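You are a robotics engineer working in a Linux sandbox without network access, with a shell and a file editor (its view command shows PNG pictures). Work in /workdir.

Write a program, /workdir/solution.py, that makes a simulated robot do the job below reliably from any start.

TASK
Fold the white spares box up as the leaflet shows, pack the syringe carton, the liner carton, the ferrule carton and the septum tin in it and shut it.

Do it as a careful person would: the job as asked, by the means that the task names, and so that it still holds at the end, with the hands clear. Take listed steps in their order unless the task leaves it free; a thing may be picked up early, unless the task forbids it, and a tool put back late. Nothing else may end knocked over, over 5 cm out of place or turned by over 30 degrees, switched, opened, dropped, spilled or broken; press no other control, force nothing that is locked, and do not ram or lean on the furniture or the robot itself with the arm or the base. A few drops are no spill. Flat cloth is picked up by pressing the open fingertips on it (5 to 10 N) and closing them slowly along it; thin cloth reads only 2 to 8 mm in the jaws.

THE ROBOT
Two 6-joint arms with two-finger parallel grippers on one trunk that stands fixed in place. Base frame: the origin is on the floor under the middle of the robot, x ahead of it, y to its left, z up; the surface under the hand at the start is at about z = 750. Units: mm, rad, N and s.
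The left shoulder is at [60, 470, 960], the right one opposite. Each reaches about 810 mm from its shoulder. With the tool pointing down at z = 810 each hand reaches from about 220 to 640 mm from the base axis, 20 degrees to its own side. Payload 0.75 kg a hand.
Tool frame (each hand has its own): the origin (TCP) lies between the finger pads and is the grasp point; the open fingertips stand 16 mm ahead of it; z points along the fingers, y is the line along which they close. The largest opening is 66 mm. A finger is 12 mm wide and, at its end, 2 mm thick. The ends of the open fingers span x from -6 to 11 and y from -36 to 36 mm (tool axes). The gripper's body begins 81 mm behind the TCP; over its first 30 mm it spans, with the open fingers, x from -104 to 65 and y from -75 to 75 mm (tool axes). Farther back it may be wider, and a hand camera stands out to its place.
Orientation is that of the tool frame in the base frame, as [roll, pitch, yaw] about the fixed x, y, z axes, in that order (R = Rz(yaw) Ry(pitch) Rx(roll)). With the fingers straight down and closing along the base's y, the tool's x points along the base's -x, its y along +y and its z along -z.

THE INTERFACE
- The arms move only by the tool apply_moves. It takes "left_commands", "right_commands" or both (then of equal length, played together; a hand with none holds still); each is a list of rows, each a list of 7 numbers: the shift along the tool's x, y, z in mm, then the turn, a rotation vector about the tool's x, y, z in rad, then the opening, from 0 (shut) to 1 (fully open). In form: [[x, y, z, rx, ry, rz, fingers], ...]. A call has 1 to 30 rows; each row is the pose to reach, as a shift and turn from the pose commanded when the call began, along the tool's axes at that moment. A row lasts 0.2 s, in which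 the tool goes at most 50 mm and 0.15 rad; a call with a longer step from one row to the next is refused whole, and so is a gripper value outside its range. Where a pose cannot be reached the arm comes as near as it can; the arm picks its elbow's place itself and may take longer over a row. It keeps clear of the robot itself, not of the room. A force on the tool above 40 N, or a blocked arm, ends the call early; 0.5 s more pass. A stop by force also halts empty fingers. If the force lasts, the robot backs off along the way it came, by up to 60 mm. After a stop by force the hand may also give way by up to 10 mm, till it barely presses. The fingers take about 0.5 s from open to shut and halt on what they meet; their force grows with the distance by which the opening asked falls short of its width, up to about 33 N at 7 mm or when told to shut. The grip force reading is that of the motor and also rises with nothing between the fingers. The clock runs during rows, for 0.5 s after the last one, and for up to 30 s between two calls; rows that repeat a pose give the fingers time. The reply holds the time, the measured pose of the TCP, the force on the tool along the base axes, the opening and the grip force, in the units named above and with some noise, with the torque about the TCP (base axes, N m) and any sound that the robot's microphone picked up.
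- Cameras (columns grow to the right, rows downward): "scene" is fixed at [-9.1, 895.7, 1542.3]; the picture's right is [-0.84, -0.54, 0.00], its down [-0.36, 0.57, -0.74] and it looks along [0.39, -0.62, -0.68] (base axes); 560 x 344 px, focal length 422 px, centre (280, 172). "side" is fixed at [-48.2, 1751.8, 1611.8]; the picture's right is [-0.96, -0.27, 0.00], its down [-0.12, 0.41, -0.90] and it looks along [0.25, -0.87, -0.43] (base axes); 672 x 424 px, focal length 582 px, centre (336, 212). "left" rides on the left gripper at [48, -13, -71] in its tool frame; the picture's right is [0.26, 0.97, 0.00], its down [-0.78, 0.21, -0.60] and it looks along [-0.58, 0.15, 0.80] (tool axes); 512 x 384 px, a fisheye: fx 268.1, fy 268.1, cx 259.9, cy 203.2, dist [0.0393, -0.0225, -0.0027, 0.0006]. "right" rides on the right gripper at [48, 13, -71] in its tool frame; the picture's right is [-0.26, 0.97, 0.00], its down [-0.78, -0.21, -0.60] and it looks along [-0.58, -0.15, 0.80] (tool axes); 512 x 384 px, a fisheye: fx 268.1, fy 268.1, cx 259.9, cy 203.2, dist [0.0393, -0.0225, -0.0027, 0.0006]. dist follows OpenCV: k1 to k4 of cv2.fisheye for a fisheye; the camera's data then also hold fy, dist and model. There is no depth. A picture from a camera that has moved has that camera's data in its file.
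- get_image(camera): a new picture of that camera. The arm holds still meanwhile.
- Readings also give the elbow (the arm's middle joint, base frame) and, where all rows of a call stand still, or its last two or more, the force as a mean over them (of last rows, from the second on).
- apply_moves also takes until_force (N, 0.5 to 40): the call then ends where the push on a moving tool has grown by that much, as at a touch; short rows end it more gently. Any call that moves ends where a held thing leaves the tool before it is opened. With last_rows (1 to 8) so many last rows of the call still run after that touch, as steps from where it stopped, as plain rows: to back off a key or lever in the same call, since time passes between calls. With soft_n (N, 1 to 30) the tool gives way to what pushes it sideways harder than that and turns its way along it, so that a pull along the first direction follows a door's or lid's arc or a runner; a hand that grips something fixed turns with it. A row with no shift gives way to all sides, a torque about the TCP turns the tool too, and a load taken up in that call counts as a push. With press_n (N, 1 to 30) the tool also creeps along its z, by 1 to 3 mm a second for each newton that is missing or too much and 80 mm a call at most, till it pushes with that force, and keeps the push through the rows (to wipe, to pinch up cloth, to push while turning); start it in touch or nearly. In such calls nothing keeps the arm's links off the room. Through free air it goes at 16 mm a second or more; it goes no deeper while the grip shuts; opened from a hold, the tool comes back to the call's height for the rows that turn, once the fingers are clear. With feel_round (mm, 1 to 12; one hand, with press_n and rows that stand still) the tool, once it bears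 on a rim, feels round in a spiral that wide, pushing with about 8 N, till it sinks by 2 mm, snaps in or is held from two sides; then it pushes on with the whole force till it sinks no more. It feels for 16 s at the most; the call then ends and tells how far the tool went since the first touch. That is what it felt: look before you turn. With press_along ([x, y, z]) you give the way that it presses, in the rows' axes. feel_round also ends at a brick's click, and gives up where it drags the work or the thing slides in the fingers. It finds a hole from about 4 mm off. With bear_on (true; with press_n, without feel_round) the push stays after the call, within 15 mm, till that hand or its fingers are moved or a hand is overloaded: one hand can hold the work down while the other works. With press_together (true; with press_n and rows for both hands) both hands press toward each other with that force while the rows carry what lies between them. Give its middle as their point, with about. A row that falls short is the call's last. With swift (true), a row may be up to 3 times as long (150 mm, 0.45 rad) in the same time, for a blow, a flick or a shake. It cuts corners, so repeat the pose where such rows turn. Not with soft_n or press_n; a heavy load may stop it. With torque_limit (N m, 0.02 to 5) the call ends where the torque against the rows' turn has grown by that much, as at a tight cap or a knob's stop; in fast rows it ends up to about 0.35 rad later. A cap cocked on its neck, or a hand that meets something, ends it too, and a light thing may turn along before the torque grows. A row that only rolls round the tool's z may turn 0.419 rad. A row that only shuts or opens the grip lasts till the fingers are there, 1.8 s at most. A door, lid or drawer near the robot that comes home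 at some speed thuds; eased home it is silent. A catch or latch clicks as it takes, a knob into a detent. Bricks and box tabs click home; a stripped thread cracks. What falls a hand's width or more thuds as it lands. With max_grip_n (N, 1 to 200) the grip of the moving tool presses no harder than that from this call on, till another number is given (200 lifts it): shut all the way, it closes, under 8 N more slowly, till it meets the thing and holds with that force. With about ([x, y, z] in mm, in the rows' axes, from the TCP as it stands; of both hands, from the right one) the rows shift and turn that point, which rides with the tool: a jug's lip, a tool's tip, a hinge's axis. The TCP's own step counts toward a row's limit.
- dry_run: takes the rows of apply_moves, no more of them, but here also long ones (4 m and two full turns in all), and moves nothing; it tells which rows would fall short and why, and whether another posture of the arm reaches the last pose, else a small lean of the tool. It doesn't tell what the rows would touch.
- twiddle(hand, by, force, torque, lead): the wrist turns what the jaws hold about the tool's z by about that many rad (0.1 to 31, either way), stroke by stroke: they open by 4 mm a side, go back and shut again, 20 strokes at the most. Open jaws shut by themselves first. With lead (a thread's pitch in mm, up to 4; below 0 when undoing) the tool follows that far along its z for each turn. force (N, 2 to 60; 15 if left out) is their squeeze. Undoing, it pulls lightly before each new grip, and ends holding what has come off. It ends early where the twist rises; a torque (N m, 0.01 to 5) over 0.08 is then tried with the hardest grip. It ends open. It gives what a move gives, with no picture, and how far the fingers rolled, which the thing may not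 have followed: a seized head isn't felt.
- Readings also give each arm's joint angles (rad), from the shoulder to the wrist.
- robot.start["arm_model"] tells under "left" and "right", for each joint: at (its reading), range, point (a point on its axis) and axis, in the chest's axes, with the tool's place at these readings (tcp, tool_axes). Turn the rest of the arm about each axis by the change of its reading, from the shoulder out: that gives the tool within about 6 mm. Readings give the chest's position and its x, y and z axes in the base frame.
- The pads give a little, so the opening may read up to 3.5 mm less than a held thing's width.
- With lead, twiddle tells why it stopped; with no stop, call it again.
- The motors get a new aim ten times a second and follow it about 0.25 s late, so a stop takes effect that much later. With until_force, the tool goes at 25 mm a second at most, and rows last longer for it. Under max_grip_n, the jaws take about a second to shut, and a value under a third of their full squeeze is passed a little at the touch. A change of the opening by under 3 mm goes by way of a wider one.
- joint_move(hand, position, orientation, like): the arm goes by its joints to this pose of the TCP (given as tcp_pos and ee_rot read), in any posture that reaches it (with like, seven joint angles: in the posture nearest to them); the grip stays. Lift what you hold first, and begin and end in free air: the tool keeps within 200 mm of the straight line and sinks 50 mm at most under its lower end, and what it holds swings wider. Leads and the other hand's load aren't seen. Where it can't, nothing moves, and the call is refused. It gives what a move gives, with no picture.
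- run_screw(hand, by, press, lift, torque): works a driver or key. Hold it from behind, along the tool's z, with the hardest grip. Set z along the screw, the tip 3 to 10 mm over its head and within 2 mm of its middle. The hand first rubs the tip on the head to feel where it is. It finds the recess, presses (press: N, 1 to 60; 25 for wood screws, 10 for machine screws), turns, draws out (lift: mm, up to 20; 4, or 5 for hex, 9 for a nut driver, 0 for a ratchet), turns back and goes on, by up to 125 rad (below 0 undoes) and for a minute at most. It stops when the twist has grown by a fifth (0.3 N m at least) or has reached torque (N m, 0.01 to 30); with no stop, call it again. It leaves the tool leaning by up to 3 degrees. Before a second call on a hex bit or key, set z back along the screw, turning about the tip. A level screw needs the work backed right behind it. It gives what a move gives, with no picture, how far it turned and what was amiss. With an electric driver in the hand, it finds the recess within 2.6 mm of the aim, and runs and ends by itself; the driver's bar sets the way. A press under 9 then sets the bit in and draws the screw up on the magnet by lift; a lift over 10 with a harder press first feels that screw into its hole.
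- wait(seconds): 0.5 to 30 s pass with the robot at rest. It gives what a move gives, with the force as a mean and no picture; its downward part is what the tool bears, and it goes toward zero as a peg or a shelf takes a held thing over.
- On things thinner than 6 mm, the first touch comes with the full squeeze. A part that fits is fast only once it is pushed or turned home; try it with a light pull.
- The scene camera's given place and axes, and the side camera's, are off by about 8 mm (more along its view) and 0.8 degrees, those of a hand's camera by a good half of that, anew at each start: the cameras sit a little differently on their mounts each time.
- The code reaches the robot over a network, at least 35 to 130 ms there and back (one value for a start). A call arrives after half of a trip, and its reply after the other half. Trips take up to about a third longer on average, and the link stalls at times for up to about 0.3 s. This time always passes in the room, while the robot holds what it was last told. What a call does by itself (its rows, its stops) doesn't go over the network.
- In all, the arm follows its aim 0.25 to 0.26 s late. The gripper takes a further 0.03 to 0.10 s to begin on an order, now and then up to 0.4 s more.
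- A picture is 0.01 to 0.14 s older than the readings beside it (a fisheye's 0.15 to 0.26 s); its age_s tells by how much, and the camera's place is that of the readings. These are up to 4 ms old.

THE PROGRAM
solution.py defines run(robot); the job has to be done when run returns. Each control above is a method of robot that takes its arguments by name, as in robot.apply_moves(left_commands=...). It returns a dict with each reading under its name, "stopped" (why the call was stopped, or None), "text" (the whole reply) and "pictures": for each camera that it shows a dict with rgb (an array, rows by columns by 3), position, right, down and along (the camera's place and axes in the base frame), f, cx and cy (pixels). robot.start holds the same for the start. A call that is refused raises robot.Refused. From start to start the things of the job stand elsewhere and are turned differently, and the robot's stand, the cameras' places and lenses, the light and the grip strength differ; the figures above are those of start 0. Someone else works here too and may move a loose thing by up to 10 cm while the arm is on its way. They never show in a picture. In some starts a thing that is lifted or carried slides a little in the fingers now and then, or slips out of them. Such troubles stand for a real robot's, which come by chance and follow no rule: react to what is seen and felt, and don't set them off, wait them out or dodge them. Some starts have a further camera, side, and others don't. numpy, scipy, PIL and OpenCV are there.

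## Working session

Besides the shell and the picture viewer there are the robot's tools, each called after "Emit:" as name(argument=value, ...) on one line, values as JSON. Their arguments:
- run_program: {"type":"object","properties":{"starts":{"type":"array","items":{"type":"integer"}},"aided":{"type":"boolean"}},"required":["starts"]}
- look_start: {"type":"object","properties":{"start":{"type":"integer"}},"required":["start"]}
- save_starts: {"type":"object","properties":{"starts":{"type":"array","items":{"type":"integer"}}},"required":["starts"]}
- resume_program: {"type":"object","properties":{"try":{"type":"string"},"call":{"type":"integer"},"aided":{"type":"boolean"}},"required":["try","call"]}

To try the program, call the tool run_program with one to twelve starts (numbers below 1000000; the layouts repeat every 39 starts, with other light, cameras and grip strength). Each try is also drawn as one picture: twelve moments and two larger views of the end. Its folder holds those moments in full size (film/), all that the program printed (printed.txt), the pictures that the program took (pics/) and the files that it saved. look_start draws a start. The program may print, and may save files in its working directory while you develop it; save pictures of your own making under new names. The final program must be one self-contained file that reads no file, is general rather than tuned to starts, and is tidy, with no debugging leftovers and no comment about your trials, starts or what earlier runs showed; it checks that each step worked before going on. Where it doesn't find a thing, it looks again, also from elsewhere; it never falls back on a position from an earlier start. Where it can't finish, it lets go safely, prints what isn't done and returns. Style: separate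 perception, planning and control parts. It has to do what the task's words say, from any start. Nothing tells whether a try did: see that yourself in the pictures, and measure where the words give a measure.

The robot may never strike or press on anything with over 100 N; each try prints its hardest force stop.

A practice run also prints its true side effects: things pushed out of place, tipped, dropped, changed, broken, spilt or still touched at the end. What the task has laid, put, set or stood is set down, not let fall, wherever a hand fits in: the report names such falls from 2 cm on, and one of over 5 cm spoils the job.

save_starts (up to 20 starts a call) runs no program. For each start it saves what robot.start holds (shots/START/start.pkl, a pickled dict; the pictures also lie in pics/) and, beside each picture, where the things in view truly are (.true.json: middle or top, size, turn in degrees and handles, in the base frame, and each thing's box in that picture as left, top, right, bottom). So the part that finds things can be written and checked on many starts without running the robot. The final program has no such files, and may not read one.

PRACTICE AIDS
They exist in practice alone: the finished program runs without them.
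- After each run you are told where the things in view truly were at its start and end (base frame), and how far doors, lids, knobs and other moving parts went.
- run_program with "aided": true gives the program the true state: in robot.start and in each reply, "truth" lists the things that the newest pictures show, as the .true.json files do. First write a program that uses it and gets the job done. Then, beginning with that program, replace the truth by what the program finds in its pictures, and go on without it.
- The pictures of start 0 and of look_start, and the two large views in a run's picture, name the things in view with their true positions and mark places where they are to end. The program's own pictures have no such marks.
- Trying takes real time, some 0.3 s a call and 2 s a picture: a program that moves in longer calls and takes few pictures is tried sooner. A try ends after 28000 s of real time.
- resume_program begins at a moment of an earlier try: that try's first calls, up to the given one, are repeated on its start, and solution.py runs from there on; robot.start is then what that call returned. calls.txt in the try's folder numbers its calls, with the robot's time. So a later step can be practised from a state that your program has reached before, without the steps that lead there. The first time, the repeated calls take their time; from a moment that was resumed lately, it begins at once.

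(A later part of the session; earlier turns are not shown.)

```bash
cd /workdir; cat new/i_fold.py
```

```text
# =====================================================================================
# Control: folding
# =====================================================================================

class Folder(Worker):
    """Raises flat flaps from the bench and bends them far enough for them to stay."""

    RAISED = 19.5       # from this angle on a fingertip fits under a flap's edge
    FORK_TILT = -14     # leaning away from the crease keeps the fingers from wedging on a low flap

    def crease(self, name, tilts, leans=(0,)):
        """Gives a function for the crease at the box's place, with the turn of the hand that suits these tilts."""
        ways = [((flip, lean), abs(lean) * 1.5) for lean in leans for flip in (1, -1)]

        def path(way):
            crease = Crease(self.floor, name, way[0], lean=way[1])
            return [crease.step(xz(25 - 0.9 * t, 5 + 0.3 * t), t, 50 - 0.8 * t) for t in tilts]

        flip, lean = ways[self.bench.choose(self.left, ways, path)][0]
        return lambda: Crease(self.floor, name, flip, lean=lean)

    def look_at_flap(self, name, most):
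        crease = self.crease(name, range(-5, 31, 5))
        self.look(self.left, lambda: crease().step(xz(PANELS[name].length - 20, 95), 0, FULL_OPENING),
                  7.0, **{name: np.arange(0, most + 1, 10)})
        return self.angle(name)

    def pinch(self, name):
        """Sets one fingertip on the panel beside the crease and the other on the bench beside the flap's edge,
        squeezes the flap between them and rolls the hand, so that the edge is lifted."""
        arm, robot, crease = self.left, self.robot, self.crease(name, range(-5, 31, 5))()
        n, roll = crease.length * cos(self.angle(name)), 30 if name == "side_r" else 36
        opening, tilt, beside = min(FULL_OPENING, n + 18.5), -4.6, xz(n + 3.5, -CARD / 2)
        robot.travel(arm, [crease.step(beside + z * Z, tilt, opening, OUTER) for z in (30, 7)], speed=100)
        push = robot.press(arm, lambda push: crease.step(beside, tilt, opening, OUTER, push), 22, 14)
        moments = []
        for _ in range(12):
            tilt += 0.45
            robot.move(arm, [crease.step(beside, tilt, opening, OUTER, push)])
            moments.append(crease.frame[:3, 1] @ arm.torque)
            inner, outer = crease.fingertips(arm.pose, arm.width)
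            if len(moments) > 1 and (moments[-1] > min(np.median(moments[:-1]) + 0.45, 0.5) or inner[2] - outer[2] < 2.1):
                break
        squeeze = max(3.1, outer[0] - n + 6.5)
        shut = opening - squeeze
        robot.move(arm, [Step(crease.tool(beside - 0.6 * squeeze * X, tilt, opening - 0.6 * squeeze, OUTER), shut, push)], rest=1)
        pivot, inset = crease.fingertips(arm.aim.T, arm.width + 1)[0], arm.width + 1 - n

        def rolled(by, lift=0):
            span = inset * cos(by) + np.sqrt(n * n - (inset * sin(by))**2)
            return crease.tool(pivot + xz(-by / 12, lift), tilt + by, span, INNER)

        robot.move(arm, [Step(rolled(by), shut, push) for by in (1, 2.5, 4.5, 7, 10, 14, *np.arange(roll, 16, -5)[::-1])], turn=28)
        if arm.squeeze > 1.5:
            robot.wait(3)
        robot.move(arm, [Step(rolled(roll, 3), shut), Step(rolled(roll, 14), FULL_OPENING),
                         crease.step(xz(n / 2, 60), 0.6 * roll, FULL_OPENING)], speed=100)
        self.tracker.expect(name, 18, 8)

    def fork(self, crease):
        """Slips a finger under the raised edge and shuts on the flap while standing it up, till it lies
        along the fingers. Gives the hold's radius."""
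        arm, robot, angle, tilt = self.left, self.robot, self.angle(crease.name), self.FORK_TILT
        down, outward = xz(sin(tilt), -cos(tilt)), xz(cos(tilt), sin(tilt))

        def tip(a):
            return crease.on_flap(a, crease.length, CARD / 2) + drop * down

        def span(a):
            return (drop * cos(a - tilt) + CARD) / sin(a - tilt)

        def holding(a, squeeze):
            return Step(crease.tool(tip(a), tilt, span(a), OUTER), max(span(a) - squeeze, 0.0))

        drop = min((crease.on_flap(angle, crease.length, CARD / 2)[2] - 2.5) / cos(tilt), 22)
        opening = span(angle) + 22
        beside = crease.step(tip(angle) + 7 * outward + 1.8 * Z, tilt, opening, OUTER)
        robot.go(arm, beside.drawn_back(60))
        robot.travel(arm, [beside.drawn_back(mm) for mm in (20, 5)], speed=100)
        robot.move(arm, [beside, holding(angle, -4), holding(angle, 1)], speed=25, rest=1)
        robot.move(arm, [holding(a, 3 + 4 * t) for t, a in zip(np.linspace(0, 1, 12), np.linspace(angle, 90 + tilt, 12))],
                   speed=30, rest=2, late=True)
        if not 0.7 < arm.width < 6:
            raise Trouble(f"no hold on {crease.name}")
        return crease.length - drop

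    def fold_side(self, name, place):
        arm, robot, top = self.left, self.robot, 146
        self.bring_to(place, 30)
        if self.angle(name) < self.RAISED:
            return self.pinch(name)
        crease = self.crease(name, range(self.FORK_TILT, 57, 7), (0, -10, 10, -18, 18))()
        radius = self.fork(crease)

        def holding(a, push=0.0):
            return crease.step(crease.on_flap(a, radius), a - 90, push=push)

        robot.move(arm, [holding(a, 4) for a in np.linspace(90, top, 7)], turn=25, rest=1)
        robot.wait(5)
        robot.move(arm, [holding(a) for a in np.linspace(top, spring_back(top), 7)[1:]], turn=25)
        self.tracker.expect(name, spring_back(top), 5)
        self.release(arm, back=50)

    def stand_side(self, name, place):
        self.bring_to(place, 15)
        self.until(lambda: self.look_at_flap(name, 90) > 75, lambda: self.fold_side(name, place), 12, "fold a side up")

    def roll(self, name, top, hold, rest, **folds):
        """Takes an ear or a wing by its edge and turns it about its crease, far beyond where it is to rest."""
        grip = self.take(name, lambda grip: [grip.step()] + grip.path({name: top}), **folds)
        self.robot.move(self.left, grip.path({name: top}, push=3 if name.startswith("ear") else 0), rest=1)
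        self.robot.wait(hold)
        self.robot.move(self.left, [grip.step({name: a}) for a in np.linspace(top, rest, 7)[1:]])
        self.tracker.expect(name, rest, 6)
        self.release(self.left)

    def look_at_ear(self, name):
        middle = PANELS[name].hinge * (0.2, 0.7, 0) + 110 * Z
        self.look(self.left, lambda: self.in_box(middle, -Z, Y), 6.0, **{name: np.arange(0, 101, 10)})
        return self.angle(name)

    def turn_ear_in(self, name, least):
        def turn():
            self.bring_to(self.bench.place_for_ears(), 28)
            self.roll(name, 166, 3, 88)

        self.until(lambda: self.look_at_ear(name) > least, turn, 4, "turn an ear in", act_first=True)

    def fold_sides_and_ears(self):
        self.stand_side("side_r", self.bench.place_for_right_side(self.floor))
        self.stand_side("side_l", self.bench.place_for_left_side())
        for name, least in (("ear_lb", 60), ("ear_rb", 60), ("ear_rf", 78), ("ear_lf", 78)):
            self.turn_ear_in(name, least)


class FrontWall(Worker):
    """Both hands: the right one sweeps the front wall up and over, the left one pins the box and shuts the wall."""

    def right_crease(self):
        return Crease(self.floor, "front", -1, along=-55)

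    def left_crease(self):
        return Crease(self.floor, "front", -1, along=48, lean=-22)

    def see(self):
        """Looks at a wall that is not locked; the creases of its top spring back only once they have been bent."""
        bent = {"top": (0, 25, 50), "inner": (0, 45)} if self.bent else {}
        self.look(self.left, lambda: self.in_box((0, -95, 175), -Z, Y), 6.0, front=np.arange(0, 71, 10), **bent)

    def reachable(self, steps):
        return list(itertools.takewhile(lambda step: self.bench.ease(self.right, [step]) > 0.02, steps))

    def make_ready(self, first_step):
        """The right hand looks at the wall on its way to its first step; the left one pins the floor."""
        def pin(height, push=0.0):
            return self.in_box((-25, 12, CARD + height), (0, -0.42, -1), Y, 20, push=push)

        self.bring_to(self.bench.place_for_front(self.angle("front")))
        self.robot.go(self.left, self.over_box(130, 170))
        for back, up in ((90, 60), (45, 25)):
            self.look(self.right, lambda: Step(first_step().T, FULL_OPENING).drawn_back(back).raised(up), 1.0)
        self.robot.go(self.left, pin(90))
        self.robot.travel(self.left, [pin(7)], speed=100)
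        self.robot.press(self.left, lambda push: pin(0, push), 16, 14)

    def crease_and_leave(self, steps, angle):
        """Holds the wall where some steps have brought it, so that it stays raised."""
        self.robot.wait(3)
        self.robot.move(self.right, steps[::-1][:len(steps) // 2 + 1], speed=90)
        self.robot.move(self.right, [self.right.aim.drawn_back(50).raised(-10), self.right.aim.drawn_back(70).raised(30)])
        self.robot.move(self.left, [self.left.aim.raised(90)])
        self.tracker.expect("front", spring_back(angle), 8)

    def scoop(self):
        """The lower finger of the open right hand slips along the bench under the wall's edge and lifts it."""
        arm, robot = self.right, self.robot
        edge, low, angles = 109.8, 2.4 * sin(-SLANT) - CARD / 2, range(14, 70, 6)

        def lower_finger(point, push=0.0):
            return Crease(self.floor, "front", -1, along=-15).step(point, SLANT, 56, OUTER, push)

        self.make_ready(lambda: lower_finger(xz(edge, 10)))
        robot.travel(arm, [lower_finger(xz(edge + 12, 25)), lower_finger(xz(edge + 9, 8))], speed=80)
        for x in (edge + 9, edge - 7):
            robot.move(arm, [lower_finger(xz(x, low), 6)], speed=25, rest=1)
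        robot.move(arm, [lower_finger(xz(edge - 10, low + 14))], speed=20)
        steps = self.reachable(lower_finger(Crease.on_flap(a, 97, 2)) for a in angles)
        if not steps:
            raise Trouble("the right arm has no room at the front wall")
        robot.move(arm, steps, speed=70)
        self.crease_and_leave(steps, angles[len(steps) - 1])

    def sweep_path(self):
        """The right hand's steps, each with the wall's angle, from under the raised wall till the inner wall
        leans over the floor."""
        crease, start = self.right_crease(), self.angle("front") - 14
        if self.angle("top") + self.angle("inner") > 35:
            return [(a, crease.step(crease.on_flap(a, 42, 2.5), SLANT, 62, OUTER)) for a in np.linspace(max(start, 25), 90, 7)]
        keys = [(a, 103, 0) for a in range(8, 51, 7)] + [(60, 99, 0), (70, 95, 10), (80, 91, 22), (90, 88, 34)]
        path = [(a, crease.step(crease.on_flap(a, r, 3), SLANT, w, INNER)) for a, r, w in keys if a > start]
        return path + [(90, crease.step(xz(x, z), SLANT, w, INNER)) for x, z, w in ((-15, 87, 45), (-31, 83, 50))]

    def sweep(self):
        """Sweeps the wall up as far as the right arm reaches; tells whether that is all the way."""
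        self.make_ready(lambda: self.sweep_path()[0][1])
        angles, steps = zip(*self.sweep_path())
        reached = self.reachable(steps)
        if len(reached) < 3:
            raise Trouble("the right arm has no room at the front wall")
        self.robot.travel(self.right, [steps[0].drawn_back(25)], speed=80)
        if len(reached) < len(steps):
            reached = reached[:angles.index(90) + 1]
        self.robot.move(self.right, reached, speed=70)
        if len(reached) < len(steps):
            self.crease_and_leave(reached, angles[len(reached) - 1])
        return len(reached) == len(steps)

    def bend_over(self):
        """The right hand's lower finger backs the wall while the upper one shuts the inner wall down over the ears."""
        crease = self.right_crease()
        steps = [crease.step(crease.on_flap(94, 41 + (w - 19) / 8, 2.5), SLANT, w, OUTER) for w in (45, 30, 19)]
        for step in steps:
            self.robot.move(self.right, [step], speed=30, rest=1)
        self.robot.move(self.right, [Step(crease.tool(crease.on_flap(95, 42, 2.5), SLANT, 18, OUTER), 17, 14)], speed=30, rest=2)
        for name, angle in (("front", 90), ("top", 90), ("inner", 20)):
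            self.tracker.expect(name, angle, 10)

    def shut_wall(self):
        """The left hand goes down astride the double wall and shuts it."""
        arm, robot, crease = self.left, self.robot, self.left_crease()

        def astride(x, z, opening, push=0.0):
            return crease.step(xz(x, z), 0, opening, INNER, push)

        robot.move(arm, [arm.aim.raised(75)])
        robot.go(arm, astride(-36, 85, 50))
        robot.travel(arm, [astride(-36, 64, 50)], speed=70)
        robot.move(arm, [astride(-35, 46, 50), astride(-31, 32, 48, 4)], speed=40)
        robot.move(arm, [astride(-26, 18, 40, 9)], speed=30, rest=1)
        robot.move(arm, [astride(-24, 16, 28, 8), astride(-17, 12, 19, 5)], speed=15, rest=1)
        robot.move(arm, [crease.step(xz(-3.4, 12.5), 0, 7, push=2)], speed=15, rest=3)

    def press_home(self):
        """The right hand presses the wall's top down while the left one works its sides, till both tabs click."""
        left, right, robot = self.left, self.right, self.robot
        wall, top = self.left_crease(), self.right_crease()

        def beside(opening):
            robot.move(left, [wall.step(xz(-3.4, 11.5), 0, opening, push=8)], rest=4)

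        robot.move(right, [Step(right.aim.T, 34)], rest=1)
        robot.move(right, [top.step(xz(25, 90), SLANT, 30)], speed=60)
        beside(12.5)
        robot.travel(right, [top.step(xz(0, 80), SLANT, 1), top.step(xz(-12, 68), SLANT, 1)], speed=60)
        for x, z, push in ((-13, 55, 10), (-14, 54, 20), (-20, 52, 22), (-26, 50, 28), (-26, 50, 36), (-27, 50, 44)):
            if robot.clicks < 2 and right.force[2] < 26:
                robot.move(right, [top.step(xz(x, z), SLANT, 1, push=push)], speed=20, rest=2)
        for opening in (6, 10.5) * 4:
            if robot.clicks < 2:
                beside(opening)

    def roll_over(self):
        if self.angle("front") < 13:
            return self.scoop()
        if not self.sweep():
            return
        self.bent = True
        self.bend_over()
        self.robot.clicks = 0
        self.shut_wall()
        if self.robot.clicks < 2:
            self.press_home()
        self.robot.move(self.right, [Step(self.right.aim.T, max(self.right.aim.opening, 1) + 14)], rest=1)
        self.robot.move(self.right, [self.right_crease().step(xz(40, 100), SLANT, 20)], speed=80)
        self.release(self.left, 40, 80)

    def locked(self):
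        """Whether the rolled wall stays shut with the hands off it."""
        if self.angle("top") > 70:
            for name, angle in (("front", 90), ("top", 83), ("inner", 97)):
                self.tracker.expect(name, angle, 3)
            self.look(self.left, lambda: self.in_box((0, -50, 150), -Z, Y), 6.0, front=(90, 75, 55), top=(83, 55), inner=(97, 55))
            return self.angle("front") > 82 and self.angle("top") + self.angle("inner") > 165
        self.see()
        return False

    def fold(self):
        self.bent = False
        self.until(self.locked, self.roll_over, 8, "lock the front wall", act_first=True)
```

```bash
cd /workdir; cat new/h_work.py
```

```text
# =====================================================================================
# Control: looking, moving the box about, and trying again
# =====================================================================================

class Worker:
    """What all parts of the job need."""

    PARKED = {"left": tool_pose((400, 330, 1010), -Z, Y), "right": tool_pose((340, -230, 950), -Z, Y)}

    def __init__(self, robot, bench):
        self.robot, self.bench = robot, bench
        self.tracker, self.left, self.right = robot.tracker, robot.left, robot.right

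    @property
    def floor(self):
        return self.tracker.floor()

    def angle(self, name):
        return self.tracker.angles()[name]

    def in_box(self, point, along, closing, opening=FULL_OPENING, finger=MIDDLE, flip=1, push=0.0):
        """A step given in the frame of the box's floor."""
        return Step(self.floor @ tool_pose(point, along, closing, opening, finger, flip), opening, push)

    def park(self, arm):
        if np.linalg.norm(arm.aim.T[:3, 3] - self.PARKED[arm.side][:3, 3]) > 5:
            self.robot.go(arm, Step(self.PARKED[arm.side], FULL_OPENING))

    def over_box(self, y=0, height=190):
        return self.in_box((10, y, height), (-0.25, 0, -1), Y)

    def look(self, arm, stand, moved=4.0, **folds):
        """Finds the box and its folds from the step that stand gives for the box's place. For each fold that is named,
        some angles are tried. Where the box is not seen, or has been moved, it looks again."""
        guesses = [dict(zip(folds, angles)) for angles in itertools.product(*folds.values())]
        self.tracker.box_may_move(moved, moved / 3)
        others = [lambda: stand().drawn_back(45)] + [lambda y=y: self.over_box(y, 230) for y in (0, 90, -60) if arm is self.left]
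        view = stand
        for _ in range(8):
            self.robot.go(arm, Step(view().T, stand().opening))
            before = self.floor
            if self.tracker.see_box(self.robot.picture(arm), arm.side, arm.q, guesses):
                if view is stand and np.abs(self.floor - before)[:3, 3].max() < 15:
                    return
                view, guesses = stand, [{}]
            elif others:
                self.tracker.box_may_move(6, 2)
                view = others.pop(0)
            else:
                break
        raise Trouble("the box cannot be made out")

    def let_go(self):
        """Frees both hands from whatever they touch, and lifts them."""
        for arm in (self.left, self.right):
            arm.halted()
            away = Step(arm.pose, min(arm.width + 20, FULL_OPENING))
            steps = [away.raised(2), away.raised(2), away.drawn_back(45).raised(15)] if arm.pose[2, 3] < TABLE_Z + 200 else [away]
            for step in steps:
                try:
                    self.robot.move(arm, [step], speed=60, rest=1, max_grip_n=200)
                except Trouble:
                    continue
        for arm in (self.left, self.right):
            self.robot.jump(arm, arm.pose)
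        self.tracker.box_may_move(10, 3)

    def until(self, done, action, tries, aim, act_first=False):
        """Repeats an action till a check finds that it has worked."""
        for attempt in range(tries + 1):
            try:
                if not (act_first and attempt == 0) and done():
                    return
                if attempt < tries:
                    action()
            except Trouble as trouble:
                print(f"Trying again to {aim}: {trouble}")
                self.let_go()
        raise Trouble(f"could not {aim}")

    def take(self, name, path, **folds):
        """Takes hold of a panel with the left hand, in the way that suits a path best."""
        def grips():
            return grips_on(self.floor, self.tracker.angles(), name)

        def stand(grip):
            return grip.step(opening=40).drawn_back(60)

        way = self.bench.choose(self.left, grips(), lambda grip: [stand(grip)] + path(grip))
        self.look(self.left, lambda: stand(grips()[way][0]), **folds)
        grip = grips()[way][0]
        self.robot.travel(self.left, [grip.step(opening=26).drawn_back(mm) for mm in (35, 0)], speed=80)
        self.robot.open(self.left, 0)
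        if not 0.7 < self.left.width < 5:
            raise Trouble(f"no hold on {name}")
        return grip

    def release(self, arm, opening=22, back=60):
        self.robot.open(arm, opening, rest=1)
        self.robot.move(arm, [arm.aim.drawn_back(back)])

    def is_at(self, place, mm=12):
        return np.linalg.norm(self.floor[:2, 3] - place[:2]) < mm and abs(yaw_of(self.floor) - place[2]) < mm / 2

    def drag(self, place):
        """Slides the box to a place with the fingertips pressed on its floor."""
        arm, robot = self.left, self.robot
        self.look(arm, lambda: self.in_box((0, 0, 90), -Z, Y))
        fingers, level = tool_pose((0, 0, CARD), -Z, Y), self.floor[2, 3]
        robot.travel(arm, [Step(self.floor @ fingers).raised(7)])
        robot.move(arm, [Step(self.floor @ fingers, push=18)], speed=25, rest=1)
        hold, aim = inv(self.floor) @ arm.pose, np.array(place)
        for _ in range(3):
            robot.move(arm, [Step(flat_pose(*aim[:2], level, aim[2]) @ fingers, push=18)], speed=50, turn=15, rest=1)
            now = arm.pose @ inv(hold)
            now = vec(*now[:2, 3], yaw_of(now))
            if np.abs(now - place).max() < 5:
                break
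            aim += np.clip(place - now, -25, 25)
        self.tracker.place_box(*now, 8, 2)
        there = Step(self.floor @ fingers)
        robot.move(arm, [Step(there.T, push=9), there.raised(80)])

    def slide(self, place):
        """Slides the box to a place by an upright side; where the hand can hold none, it drags it."""
        def path(grip):
            goal = flat_pose(*place[:2], grip.floor[2, 3] + 1, place[2])
            shift = [blend(pose(None, Z) @ grip.floor, goal, t) @ inv(grip.floor) for t in np.linspace(0, 1, 6)]
            return [Step(T @ grip.step().T, 0) for T in shift]

        def ease(name):
            return max(self.bench.ease(self.left, path(grip)) for grip, _ in grips_on(self.floor, self.tracker.angles(), name))

        side = next((name for name in ("side_r", "side_l") if self.angle(name) > 60 and ease(name) > 0.1), None)
        if side is None:
            self.drag(place)
        else:
            self.robot.move(self.left, path(self.take(side, path)), speed=90, turn=20, rest=1, carrying=True)
            self.tracker.place_box(*place, 4, 2)
            self.release(self.left)
        self.look(self.left, lambda: self.over_box(height=130))

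    def bring_to(self, place, mm=12):
        self.until(lambda: self.is_at(place, mm), lambda: self.slide(place), 3, "move the box")


class Survey(Worker):
    """Finds the blank, the bench's edge and the tray, and learns how the left hand truly lies."""

    def settle_cameras(self):
        for arm in (self.left, self.right):
            view = View(self.robot.robot.start["pictures"][arm.side])
            for shift in ((30, 0, -20), (60, 30, -50), (0, -40, -50), None):
                if self.tracker.see_fingers(view, arm.side, arm.width) or shift is None:
                    break
                self.robot.jump(arm, pose(None, shift) @ arm.pose)
                view = self.robot.picture(arm)

    def find_blank(self):
        arm, tracker = self.left, self.tracker
        for x, y in ((370, 300), (390, 230), (400, 380), (430, 300)):
            self.robot.jump(arm, tool_pose((x, y, 1000), (-0.3, 0, -1), Y))
            self.robot.move(arm, [arm.aim], rest=1)
            view = self.robot.picture(arm)
            tracker.find_blank(view, arm.side, arm.q)
            tracker.box_may_move(6, 1)
            if tracker.see_box(view, arm.side, arm.q):
                break
        else:
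            raise Trouble("the box's blank was not found")
        tracker.box_may_move(20, 3)
        for stand in (((0, 60, 130), (-0.4, 0, -1), Y), ((-20, 0, 90), (0, -0.3, -1), (-1, 0.5, 0)),
                      ((20, 0, 90), (0, 0.4, -1), X), ((0, -30, 90), -Z, (0.5, 1, 0))):
            if self.bench.ease(arm, [self.in_box(*stand)]) > 0:
                self.look(arm, lambda: self.in_box(*stand), moved=0.0)

    def find_edge(self):
        for x, y in ((370, 270), (400, 200), (420, 330)):
            self.robot.go(self.left, Step(tool_pose((x, y, 960), (-0.65, 0, -1), Y), FULL_OPENING))
            edge = find_bench_edge(self.robot.shot(self.left), y)
            if edge is not None:
                hidden_by_deck = edge < DECK_X + 15
                self.bench.edge = DECK_X - 12 if hidden_by_deck else edge + 6
                return
        raise Trouble("the bench's edge was not found")

    def find_tray(self):
        shots = []
        self.park(self.right)
        for stands in (((430, 190), (380, 70)), ((470, 90), (340, 0))):
            for x, y in stands:
                self.robot.go(self.left, Step(tool_pose((x, y, 950), (0, -0.1, -1), (1, -0.3, 0)), FULL_OPENING))
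                shots.append(self.robot.shot(self.left))
            self.bench.tray = find_tray(shots)
            if self.bench.tray:
                return
        raise Trouble("the tray was not found")
```

```bash
cd /workdir; cat new/f_plan.py
```

```text
# =====================================================================================
# Planning: the tool's paths, and places for the box that both arms can work at
# =====================================================================================

TIP_MIDDLE = 2.6                    # the middle of the fingertips along the tool's x
INNER, MIDDLE, OUTER = -1, 0, 1     # which fingertip a point is meant for
DECK_X, DECK_Z = 192.0, 822.0       # front and top of the robot's own deck
FREE_DEPTH = 372.0                  # from the bench's near edge to the leaflet and the glassware
BODY_POINTS = 25                    # the last so many of a hand's points lie on the gripper's body
SLANT = -48.0                       # the right hand's tilt at the front wall


class Step:
    """A pose for the tool to pass, with the fingers' opening in mm (None: as before).
    Where it bears on something, it is to push down with that many newtons."""

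    def __init__(self, T, opening=None, push=0.0):
        self.T, self.opening, self.push = T, opening, push

    def raised(self, mm):
        return Step(pose(None, mm * Z) @ self.T, self.opening)

    def drawn_back(self, mm):
        return Step(self.T @ pose(None, -mm * Z), self.opening)


def xz(x, z):
    return vec(x, 0, z)


def tool_pose(point, along, closing, opening=0.0, finger=MIDDLE, flip=1):
    """The pose that has a fingertip at the point; the OUTER finger is the one on the closing axis' far side."""
    z = unit(along)
    y = flip * unit(np.asarray(closing, float) - z * (z @ closing))
    R = np.c_[np.cross(y, z), y, z]
    return pose(R, np.asarray(point, float) - R @ (TIP_MIDDLE, flip * finger * opening / 2, TIP))


def spring_back(held):
    """The angle at which a crease comes to rest after it was held at an angle."""
    return 0.62 * max(held - 11.0, 0.0)


class Crease:
    """Paths in the plane across a level crease: x leads out along the flat flap and z up, from the hinge's axis.
    A tool with a positive tilt leans over the panel that the flap hangs on; lean tips it along the crease."""

    def __init__(self, floor, name, flip=1, along=0.0, lean=0.0):
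        p = PANELS[name]
        across = np.cross(Z, p.outward)
        self.frame = floor @ pose(np.c_[p.outward, across, Z], p.hinge + along * across)
        self.name, self.length, self.flip, self.lean = name, p.length, flip, lean

    @staticmethod
    def on_flap(angle, r, outside=0.0):
        return xz(r * cos(angle) + outside * sin(angle), r * sin(angle) - outside * cos(angle))

    def tool(self, point, tilt, opening=0.0, finger=MIDDLE):
        along = xz(sin(tilt), -cos(tilt)) * cos(self.lean) + Y * sin(self.lean)
        return self.frame @ tool_pose(point, along, xz(cos(tilt), sin(tilt)), opening, finger, self.flip)

    def step(self, point, tilt, opening=0.0, finger=MIDDLE, push=0.0):
        return Step(self.tool(point, tilt, opening, finger), opening, push)

    def abreast(self, point, tilt, push=0.0):
        """A step with the open fingers side by side along the crease."""
        return Step(self.frame @ tool_pose(point, xz(sin(tilt), -cos(tilt)), Y, flip=self.flip), FULL_OPENING, push)

    def fingertips(self, T, opening):
        """Where the inner and the outer fingertip of a tool's pose lie."""
        return apply(inv(self.frame) @ T, [(TIP_MIDDLE, k * self.flip * opening / 2, TIP) for k in (INNER, OUTER)])


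class Grip:
    """A hold on a panel, given as the tool's pose in the blank's flat coordinates."""

    def __init__(self, floor, angles, name, held):
        self.floor, self.angles, self.name, self.held = floor, dict(angles), name, held

    @classmethod
    def at(cls, floor, angles, name, point, along, flip):
        return cls(floor, angles, name, tool_pose((*point, CARD / 2), (*along, 0), Z, flip=flip))

    @classmethod
    def taken(cls, floor, angles, name, T):
        return cls(floor, angles, name, inv(panel_poses(floor, angles)[name]) @ T)

    def step(self, angles=None, opening=0.0, push=0.0):
        return Step(panel_poses(self.floor, {**self.angles, **(angles or {})})[self.name] @ self.held, opening, push)

    def path(self, *keys, push=0.0):
        """Steps that take the folds from their angles through each set of new ones."""
        steps, last = [], self.angles
        for key in keys:
            count = int(max(abs(key[h] - last[h]) for h in key) / 9) + 1
            steps += [self.step({**last, **{h: last[h] + t * (key[h] - last[h]) for h in key}}, 0.0, push)
                      for t in np.arange(1, count + 1) / count]
            last = {**last, **key}
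        return steps


def grips_on(floor, angles, name):
    """The ways to hold an upright side, an ear, a wing or the raised lid's flap, each with its demerit."""
    panel = PANELS[name]
    s = np.sign(panel.hinge[0])
    if name.startswith("side"):
        ways = [((s * 130, 0), (-s * cos(lean), sin(lean)), abs(lean)) for lean in (0, -15, 15)]
    elif name.startswith("ear"):
        ways = [((s * 128.5, panel.hinge[1] + 39 * panel.outward[1]), (-s, 0), 0)]
    elif name.startswith("wing"):
        ways = [((s * 125.5, 256), (-s * sin(lean), -cos(lean)), abs(lean - 20)) for lean in (0, 10, 20, 30)]
    else:
        ways = [((0, 319), (sin(lean), -cos(lean)), abs(lean)) for lean in (0, -15, 15)]
    return [(Grip.at(floor, angles, name, point, along, flip), cost) for point, along, cost in ways for flip in (1, -1)]


def front_point(front, top, inner, r, outside=0.0):
    """A point of the inner wall, r from its hinge, in the plane across the front wall's crease."""
    return (Crease.on_flap(front, PANELS["front"].length) + Crease.on_flap(front + top, PANELS["top"].length)
            + Crease.on_flap(front + top + inner, r, outside))


def hand_points(opening):
    """Points on the fingers and on the front of the gripper's body, in the tool's frame."""
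    fingers = [(x, s * (opening / 2 + y), TIP - back) for s in (-1, 1)
               for x, y, back in ((TIP_MIDDLE, 1, 0), (0, 8, 20), (0, 12, 45), (0, 12, 70))]
    return np.array(fingers + [(x, y, -81) for x in (-104, -62, -20, 22, 65) for y in (-75, -38, 0, 38, 75)], float)


def box_points(poses, names=NAMES):
    """Points all over the box, or over some of its panels, some 20 mm apart."""
    points = []
    for name in names:
        panel = PANELS[name]
        low, high = panel.outline.min(0), panel.outline.max(0)
        grid = np.meshgrid(*[np.linspace(a, b, int((b - a) / 20) + 2) for a, b in zip(low, high)], [CARD / 2])
        points.append(apply(poses[name], np.stack(grid, -1).reshape(-1, 3)))
    return np.vstack(points)


class Workplace:
    """What stands round the box, and what follows from it for paths and places."""

    def __init__(self):
        self.edge, self.tray = DECK_X, None

    @property
    def far(self):
        return self.edge + FREE_DEPTH

    def has_room_at(self, point):
        """Whether a point lies on the free part of the bench."""
        return self.edge - 25 < point[0] < self.far + 25 and -520 < point[1] < 660

    def level_at(self, point):
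        return TRAY_FLOOR if self.tray.beyond([point]).max() < 0 else 0.0

    def clearance(self, arm, step):
        """How far the hand keeps from the deck, the bench, its own arm's foot and the things at the back."""
        p = apply(step.T, hand_points(step.opening or 0.0))
        deck = np.maximum(p[:, 0] - DECK_X, p[:, 2] - DECK_Z)
        foot = np.linalg.norm(p[:, :2] - arm.chain.shoulder[:2], axis=1) - 105
        back = self.far + 0.55 * (p[:, 2] - TABLE_Z) - p[:, 0]
        return min(deck.min(), foot.min(), back.min(), p[-BODY_POINTS:, 2].min() - TABLE_Z + 10)

    def ease(self, arm, steps):
        """How comfortably an arm follows a path: up to 1, and below 0 where it cannot."""
        q, joints, wrist = arm.posture(steps[0].T), np.pi, np.pi
        for step in steps:
            q = None if q is None else arm.eye.joints(step.T, q)
            if q is None:
                return -2.0
            joints, wrist = min(joints, arm.chain.margin(q), (q[2] - 0.35) / 2), min(wrist, abs(q[4]))
        room = min(self.clearance(arm, step) for step in steps)
        return min((joints - 0.02) / 0.25, 0.3 + wrist / 0.4, room / 15, 1.0)

    def choose(self, arm, ways, path):
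        """Of some ways, each with its demerit, the number of the one whose path suits the arm best."""
        merits = [self.ease(arm, path(way)) - cost / 100 for way, cost in ways]
        if max(merits) < -1:
            raise Trouble(f"the {arm.side} arm has no room for the move")
        return int(np.argmax(merits))

    def clear_of_tray(self, x, y, yaw, half_width, front, gap):
        """The first place from y on at which the box, reaching so far to its front, keeps a gap to the tray."""
        def footprint(y):
            return Patch(apply(flat_pose(x, y, 0, yaw), (0, (100 - front) / 2, 0)), yaw, (2 * half_width, 100 + front, 0))

        while self.tray and self.tray.gap(footprint(y)) < gap:
            y += 2.0
        return x, y, yaw

    def place_for_right_side(self, floor):
        yaw = np.clip(yaw_of(floor), -12, 12)
        reach = box_points(panel_poses(flat_pose(0, 0, 0, yaw), {}))[:, 0].max()
        return self.clear_of_tray(min(self.edge + 170, 420, self.far - reach - 5), 290, yaw, 130, 192, 10)

    def place_for_left_side(self):
        return self.clear_of_tray(np.clip(self.edge + 175, 425, 440), 305, 0.0, 130, 192, 10)

    def place_for_ears(self):
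        x = np.clip(self.edge + 165, 400, self.far - 148)
        return self.clear_of_tray(x, x - 110, 0.0, 110, 192, 10)

    def place_for_front(self, angle):
        """A place as near to the right arm as the tray allows, with the front wall at an angle."""
        x, front, gap = (382, 192, 32) if angle < 13 else (362, 85 + 26 / np.tan(np.radians(angle)), 8)
        return self.clear_of_tray(max(self.edge + 112, x), 235, -10.0, 93, front, gap)

    def place_for_lid(self):
        return self.clear_of_tray(np.clip(self.edge + 135, 390, self.far - 138), 225, -5.0, 93, 85, 12)

    def place_for_closing(self):
        return self.clear_of_tray(max(self.edge + 108, 345), 215, -5.0, 93, 85, 8)


def way_through_air(arm, target, obstacles):
    """Steps to a target with the joints turning evenly, lifted where the hand would come near the box or the bench."""
    q0, q1 = arm.q_aim, arm.posture(target.T)
    if arm.chain.margin(q1) < 0.01:
        raise Trouble(f"the {arm.side} arm cannot reach {target.T[:3, 3].round()}")
    count = int(max(np.abs(q1 - q0).max() / 0.12, np.linalg.norm(target.T[:3, 3] - arm.aim.T[:3, 3]) / 18)) + 1
    poses = [arm.eye.tool(q0 + t * (q1 - q0)) for t in np.linspace(0, 1, count + 1)]
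    hand, needed = hand_points(max(target.opening, arm.aim.opening)), []
    if arm.load is not None:
        hand = np.vstack([hand, arm.load])
    for T in poses:
        p = apply(T, hand)
        near = np.linalg.norm(p[:, None, :2] - obstacles[None, :, :2], axis=2) < 32
        below = np.where(near, obstacles[None, :, 2] + 14, TABLE_Z + 45).max(1, initial=TABLE_Z + 45)
        needed.append(T[2, 3] + (below - p[:, 2]).max())
    needed = ndimage.maximum_filter1d(needed, 3)
    heights = np.minimum(np.maximum.accumulate(needed), np.maximum.accumulate(needed[::-1])[::-1])
    return [Step(T, arm.aim.opening if k == 0 else target.opening).raised(max(h - T[2, 3], 0.0))
            for k, (T, h) in enumerate(zip(poses, heights))] + [target]


class Hold:
    """A way to hold a thing from above: across its width or its length, with the fingers tilted in their own plane."""

    def __init__(self, size, across, tilt):
        self.width, self.tilt = size[across], tilt
        turn = rot(Z, 0 if across else 90)
        along = turn @ xz(sin(tilt), -cos(tilt))
        height = max(size[2] - 22, 4.5) + 4.8 * sin(abs(tilt))
        self.T = tool_pose(height * Z + 8 * along * (1, 1, 0), along, turn @ Y)

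    def step(self, patch, turn, opening):
        """The hold on a thing that lies as the patch does, or turned into itself."""
        return Step(patch.pose @ pose(rot(Z, turn)) @ self.T, opening)

    def around(self, patch, turn, gap):
        return self.step(patch, turn, min(self.width + 2 * gap, FULL_OPENING))


class Packing:
    """Where things are to go and how they are held, given the box and where the other things lie."""

    WALLS = [((0, -78), (183, 10)), ((0, 79), (183, 6)), ((-92, 0), (4, 163)), ((92, 0), (4, 163))]
    FINGER = [(0, 2.4, 5), (8, 5.6, 7), (15, 8.5, 9), (30, 14.6, 13), (48, 19, 14), (70, 24, 15)]

    def __init__(self, bench, poses, others):
        self.bench, self.floor, self.others = bench, poses["floor"], others
        self.walls = [self.in_box(middle, 0, (*size, 55), 0.0) for middle, size in self.WALLS]
        self.inside = self.in_box((0, 2), 0, (180, 150, 55), 0.0)
        self.lid = box_points(poses, ("lid", "wing_l", "wing_r", "flap"))

    def in_box(self, middle, yaw, size, base=CARD):
        return Patch(apply(self.floor, (*middle, 0)), yaw_of(self.floor) + yaw, size, base)

    def room(self, step):
        """How far the hand keeps from the box and the other things."""
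        fingers = [(k * x, s * (step.opening / 2 + y), TIP - back) for back, y, x in self.FINGER for k in (-1, 0, 1) for s in (-1, 1)]
        points = apply(step.T, np.vstack([fingers, hand_points(step.opening)[-BODY_POINTS:]]))
        to_lid = np.linalg.norm(points[:, None] - self.lid, axis=2).min() - 14
        return min([to_lid] + [block.distance(points).min() for block in self.walls + self.others])

    def best_turn(self, arm, thing, hold, patch, gap):
        """Of the turns of a thing into itself the one that suits the arm best, after its merit."""
        def merit(turn):
            step = hold.around(patch, turn, gap)
            ease = self.bench.ease(arm, [step, step.raised(75)])
            return ease if ease < 0 else min(ease, 0.8 + min(self.room(step), 2) / 10)

        return max((merit(turn), turn) for turn in range(0, 360, 18 if thing.is_round else 180))

    def transfer(self, arm, thing, origin, goal):
        """The best way to take a thing to a goal: merit, hold, turn at the origin, turn at the goal."""
        ways = []
        for across in (1,) if thing.is_round or origin.size[0] > 56 else (1, 0):
            for tilt in (0, -10, 10, -20, 20, -30, 30, -40, 40):
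                hold = Hold(origin.size, across, tilt)
                taking, setting = self.best_turn(arm, thing, hold, origin, 6), self.best_turn(arm, thing, hold, goal, 2.5)
                ways.append((min(taking[0], setting[0]) - abs(tilt) / 100, hold, taking[1], setting[1]))
        return max(ways, key=lambda way: way[0])

    def slot(self, thing, size):
        """A thing's place in the box: its own slot, or the nearest free one, or else on top of the others."""
        shifts = sorted(itertools.product(range(-100, 101, 4), repeat=2), key=lambda d: np.hypot(*d))
        for shift in shifts:
            middle = np.add(thing.slot, shift)
            if np.all(np.abs(middle - (0, 8)) + np.divide(size[:2], 2) <= (78, 63)):
                patch = self.in_box(middle, 0, size)
                if all(patch.gap(other) > 1 for other in self.others):
                    return patch
        patch = self.in_box((0, 0), 0, size)
        patch.base = max(other.base + other.size[2] for other in self.others if patch.gap(other) < 2)
        return patch

    def handover(self, arms, thing, origin):
        """A free place, on the tray or beside it, to which the one arm can bring a thing for the other."""
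        spots = itertools.product(np.arange(self.bench.edge + 40, 480, 15), range(-100, 141, 15), range(0, 180, 30))
        tray, best = self.bench.tray, (-np.inf, None)
        for x, y, yaw in sorted(spots, key=lambda s: np.hypot(s[0] - 330, 1.5 * (s[1] - 10))):
            spot = origin.at((x, y), yaw, self.bench.level_at((x, y, 0)))
            on_level = spot.corners()[:, 0].min() > self.bench.edge + 15 and (tray.holds(spot, 18) or tray.gap(spot) > 18)
            if on_level and all(spot.gap(other) > 16 for other in self.others) and self.inside.gap(spot) > 40:
                there = self.transfer(arms[0], thing, origin, spot)[0]
                merit = there if there < best[0] else min(there, self.transfer(arms[1], thing, spot, self.slot(thing, origin.size))[0])
                best = max(best, (merit, spot), key=lambda option: option[0])
                if merit > 0.45:
                    break
        if best[0] < 0:
            raise Trouble(f"no place to hand the {thing.name} over")
        return best[1]


class Closing:
    """Steps of both hands for shutting the lid, in the box's plane of symmetry."""

    def __init__(self, floor, angles):
        self.floor, self.slope = floor, angles["back"] + 0.75 * angles["lid"]

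    def behind(self, y, z, tilt, finger=INNER):
        """The open left hand, one finger above the other; the lower one is the inner."""
        T = tool_pose((0, y, z), (0, -sin(tilt), -cos(tilt)), (0, -cos(tilt), sin(tilt)), FULL_OPENING, finger, -1)
        return Step(self.floor @ T, FULL_OPENING)

    def in_front(self, y, z, tilt=50, push=0.0):
        """The open right hand, its fingers abreast."""
        T = tool_pose((0, y, z), (0, sin(tilt), -cos(tilt)), X, flip=-1)
        return Step(self.floor @ T, FULL_OPENING, push)

    def on_flap(self, lid, flap, gap=0.0):
        T = panel_poses(pose(), {"back": 90, "lid": lid, "flap": flap})["flap"]
        outward = -T[:3, 2]
        return self.in_front(*(apply(T, (0, 318, 0)) + outward * (gap + 4.8 * abs(outward @ (0, cos(50), sin(50)))))[1:])

    def pushing_up(self):
        """The upper finger slides down the lid's back till the back wall stands; then the hand tips the lid over."""
        def under_lid(slope, r):
            y, z = Crease.on_flap(slope, r, 4)[::2]
            return self.behind(81.5 + y, z, 55 if slope < 60 else 58, OUTER)

        start = self.slope - 10
        sliding = [under_lid(slope, r) for slope, r in ((60, 163), (72, 143)) if slope > start + 2]
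        return ([under_lid(start - 4, 235), under_lid(start, 228), under_lid(start + 2, 188)] + sliding + [under_lid(85, 118)]
                + [self.behind(y, 35, tilt) for y, tilt in ((100, 58), (86, 58), (85, 48), (85, 39))])
```

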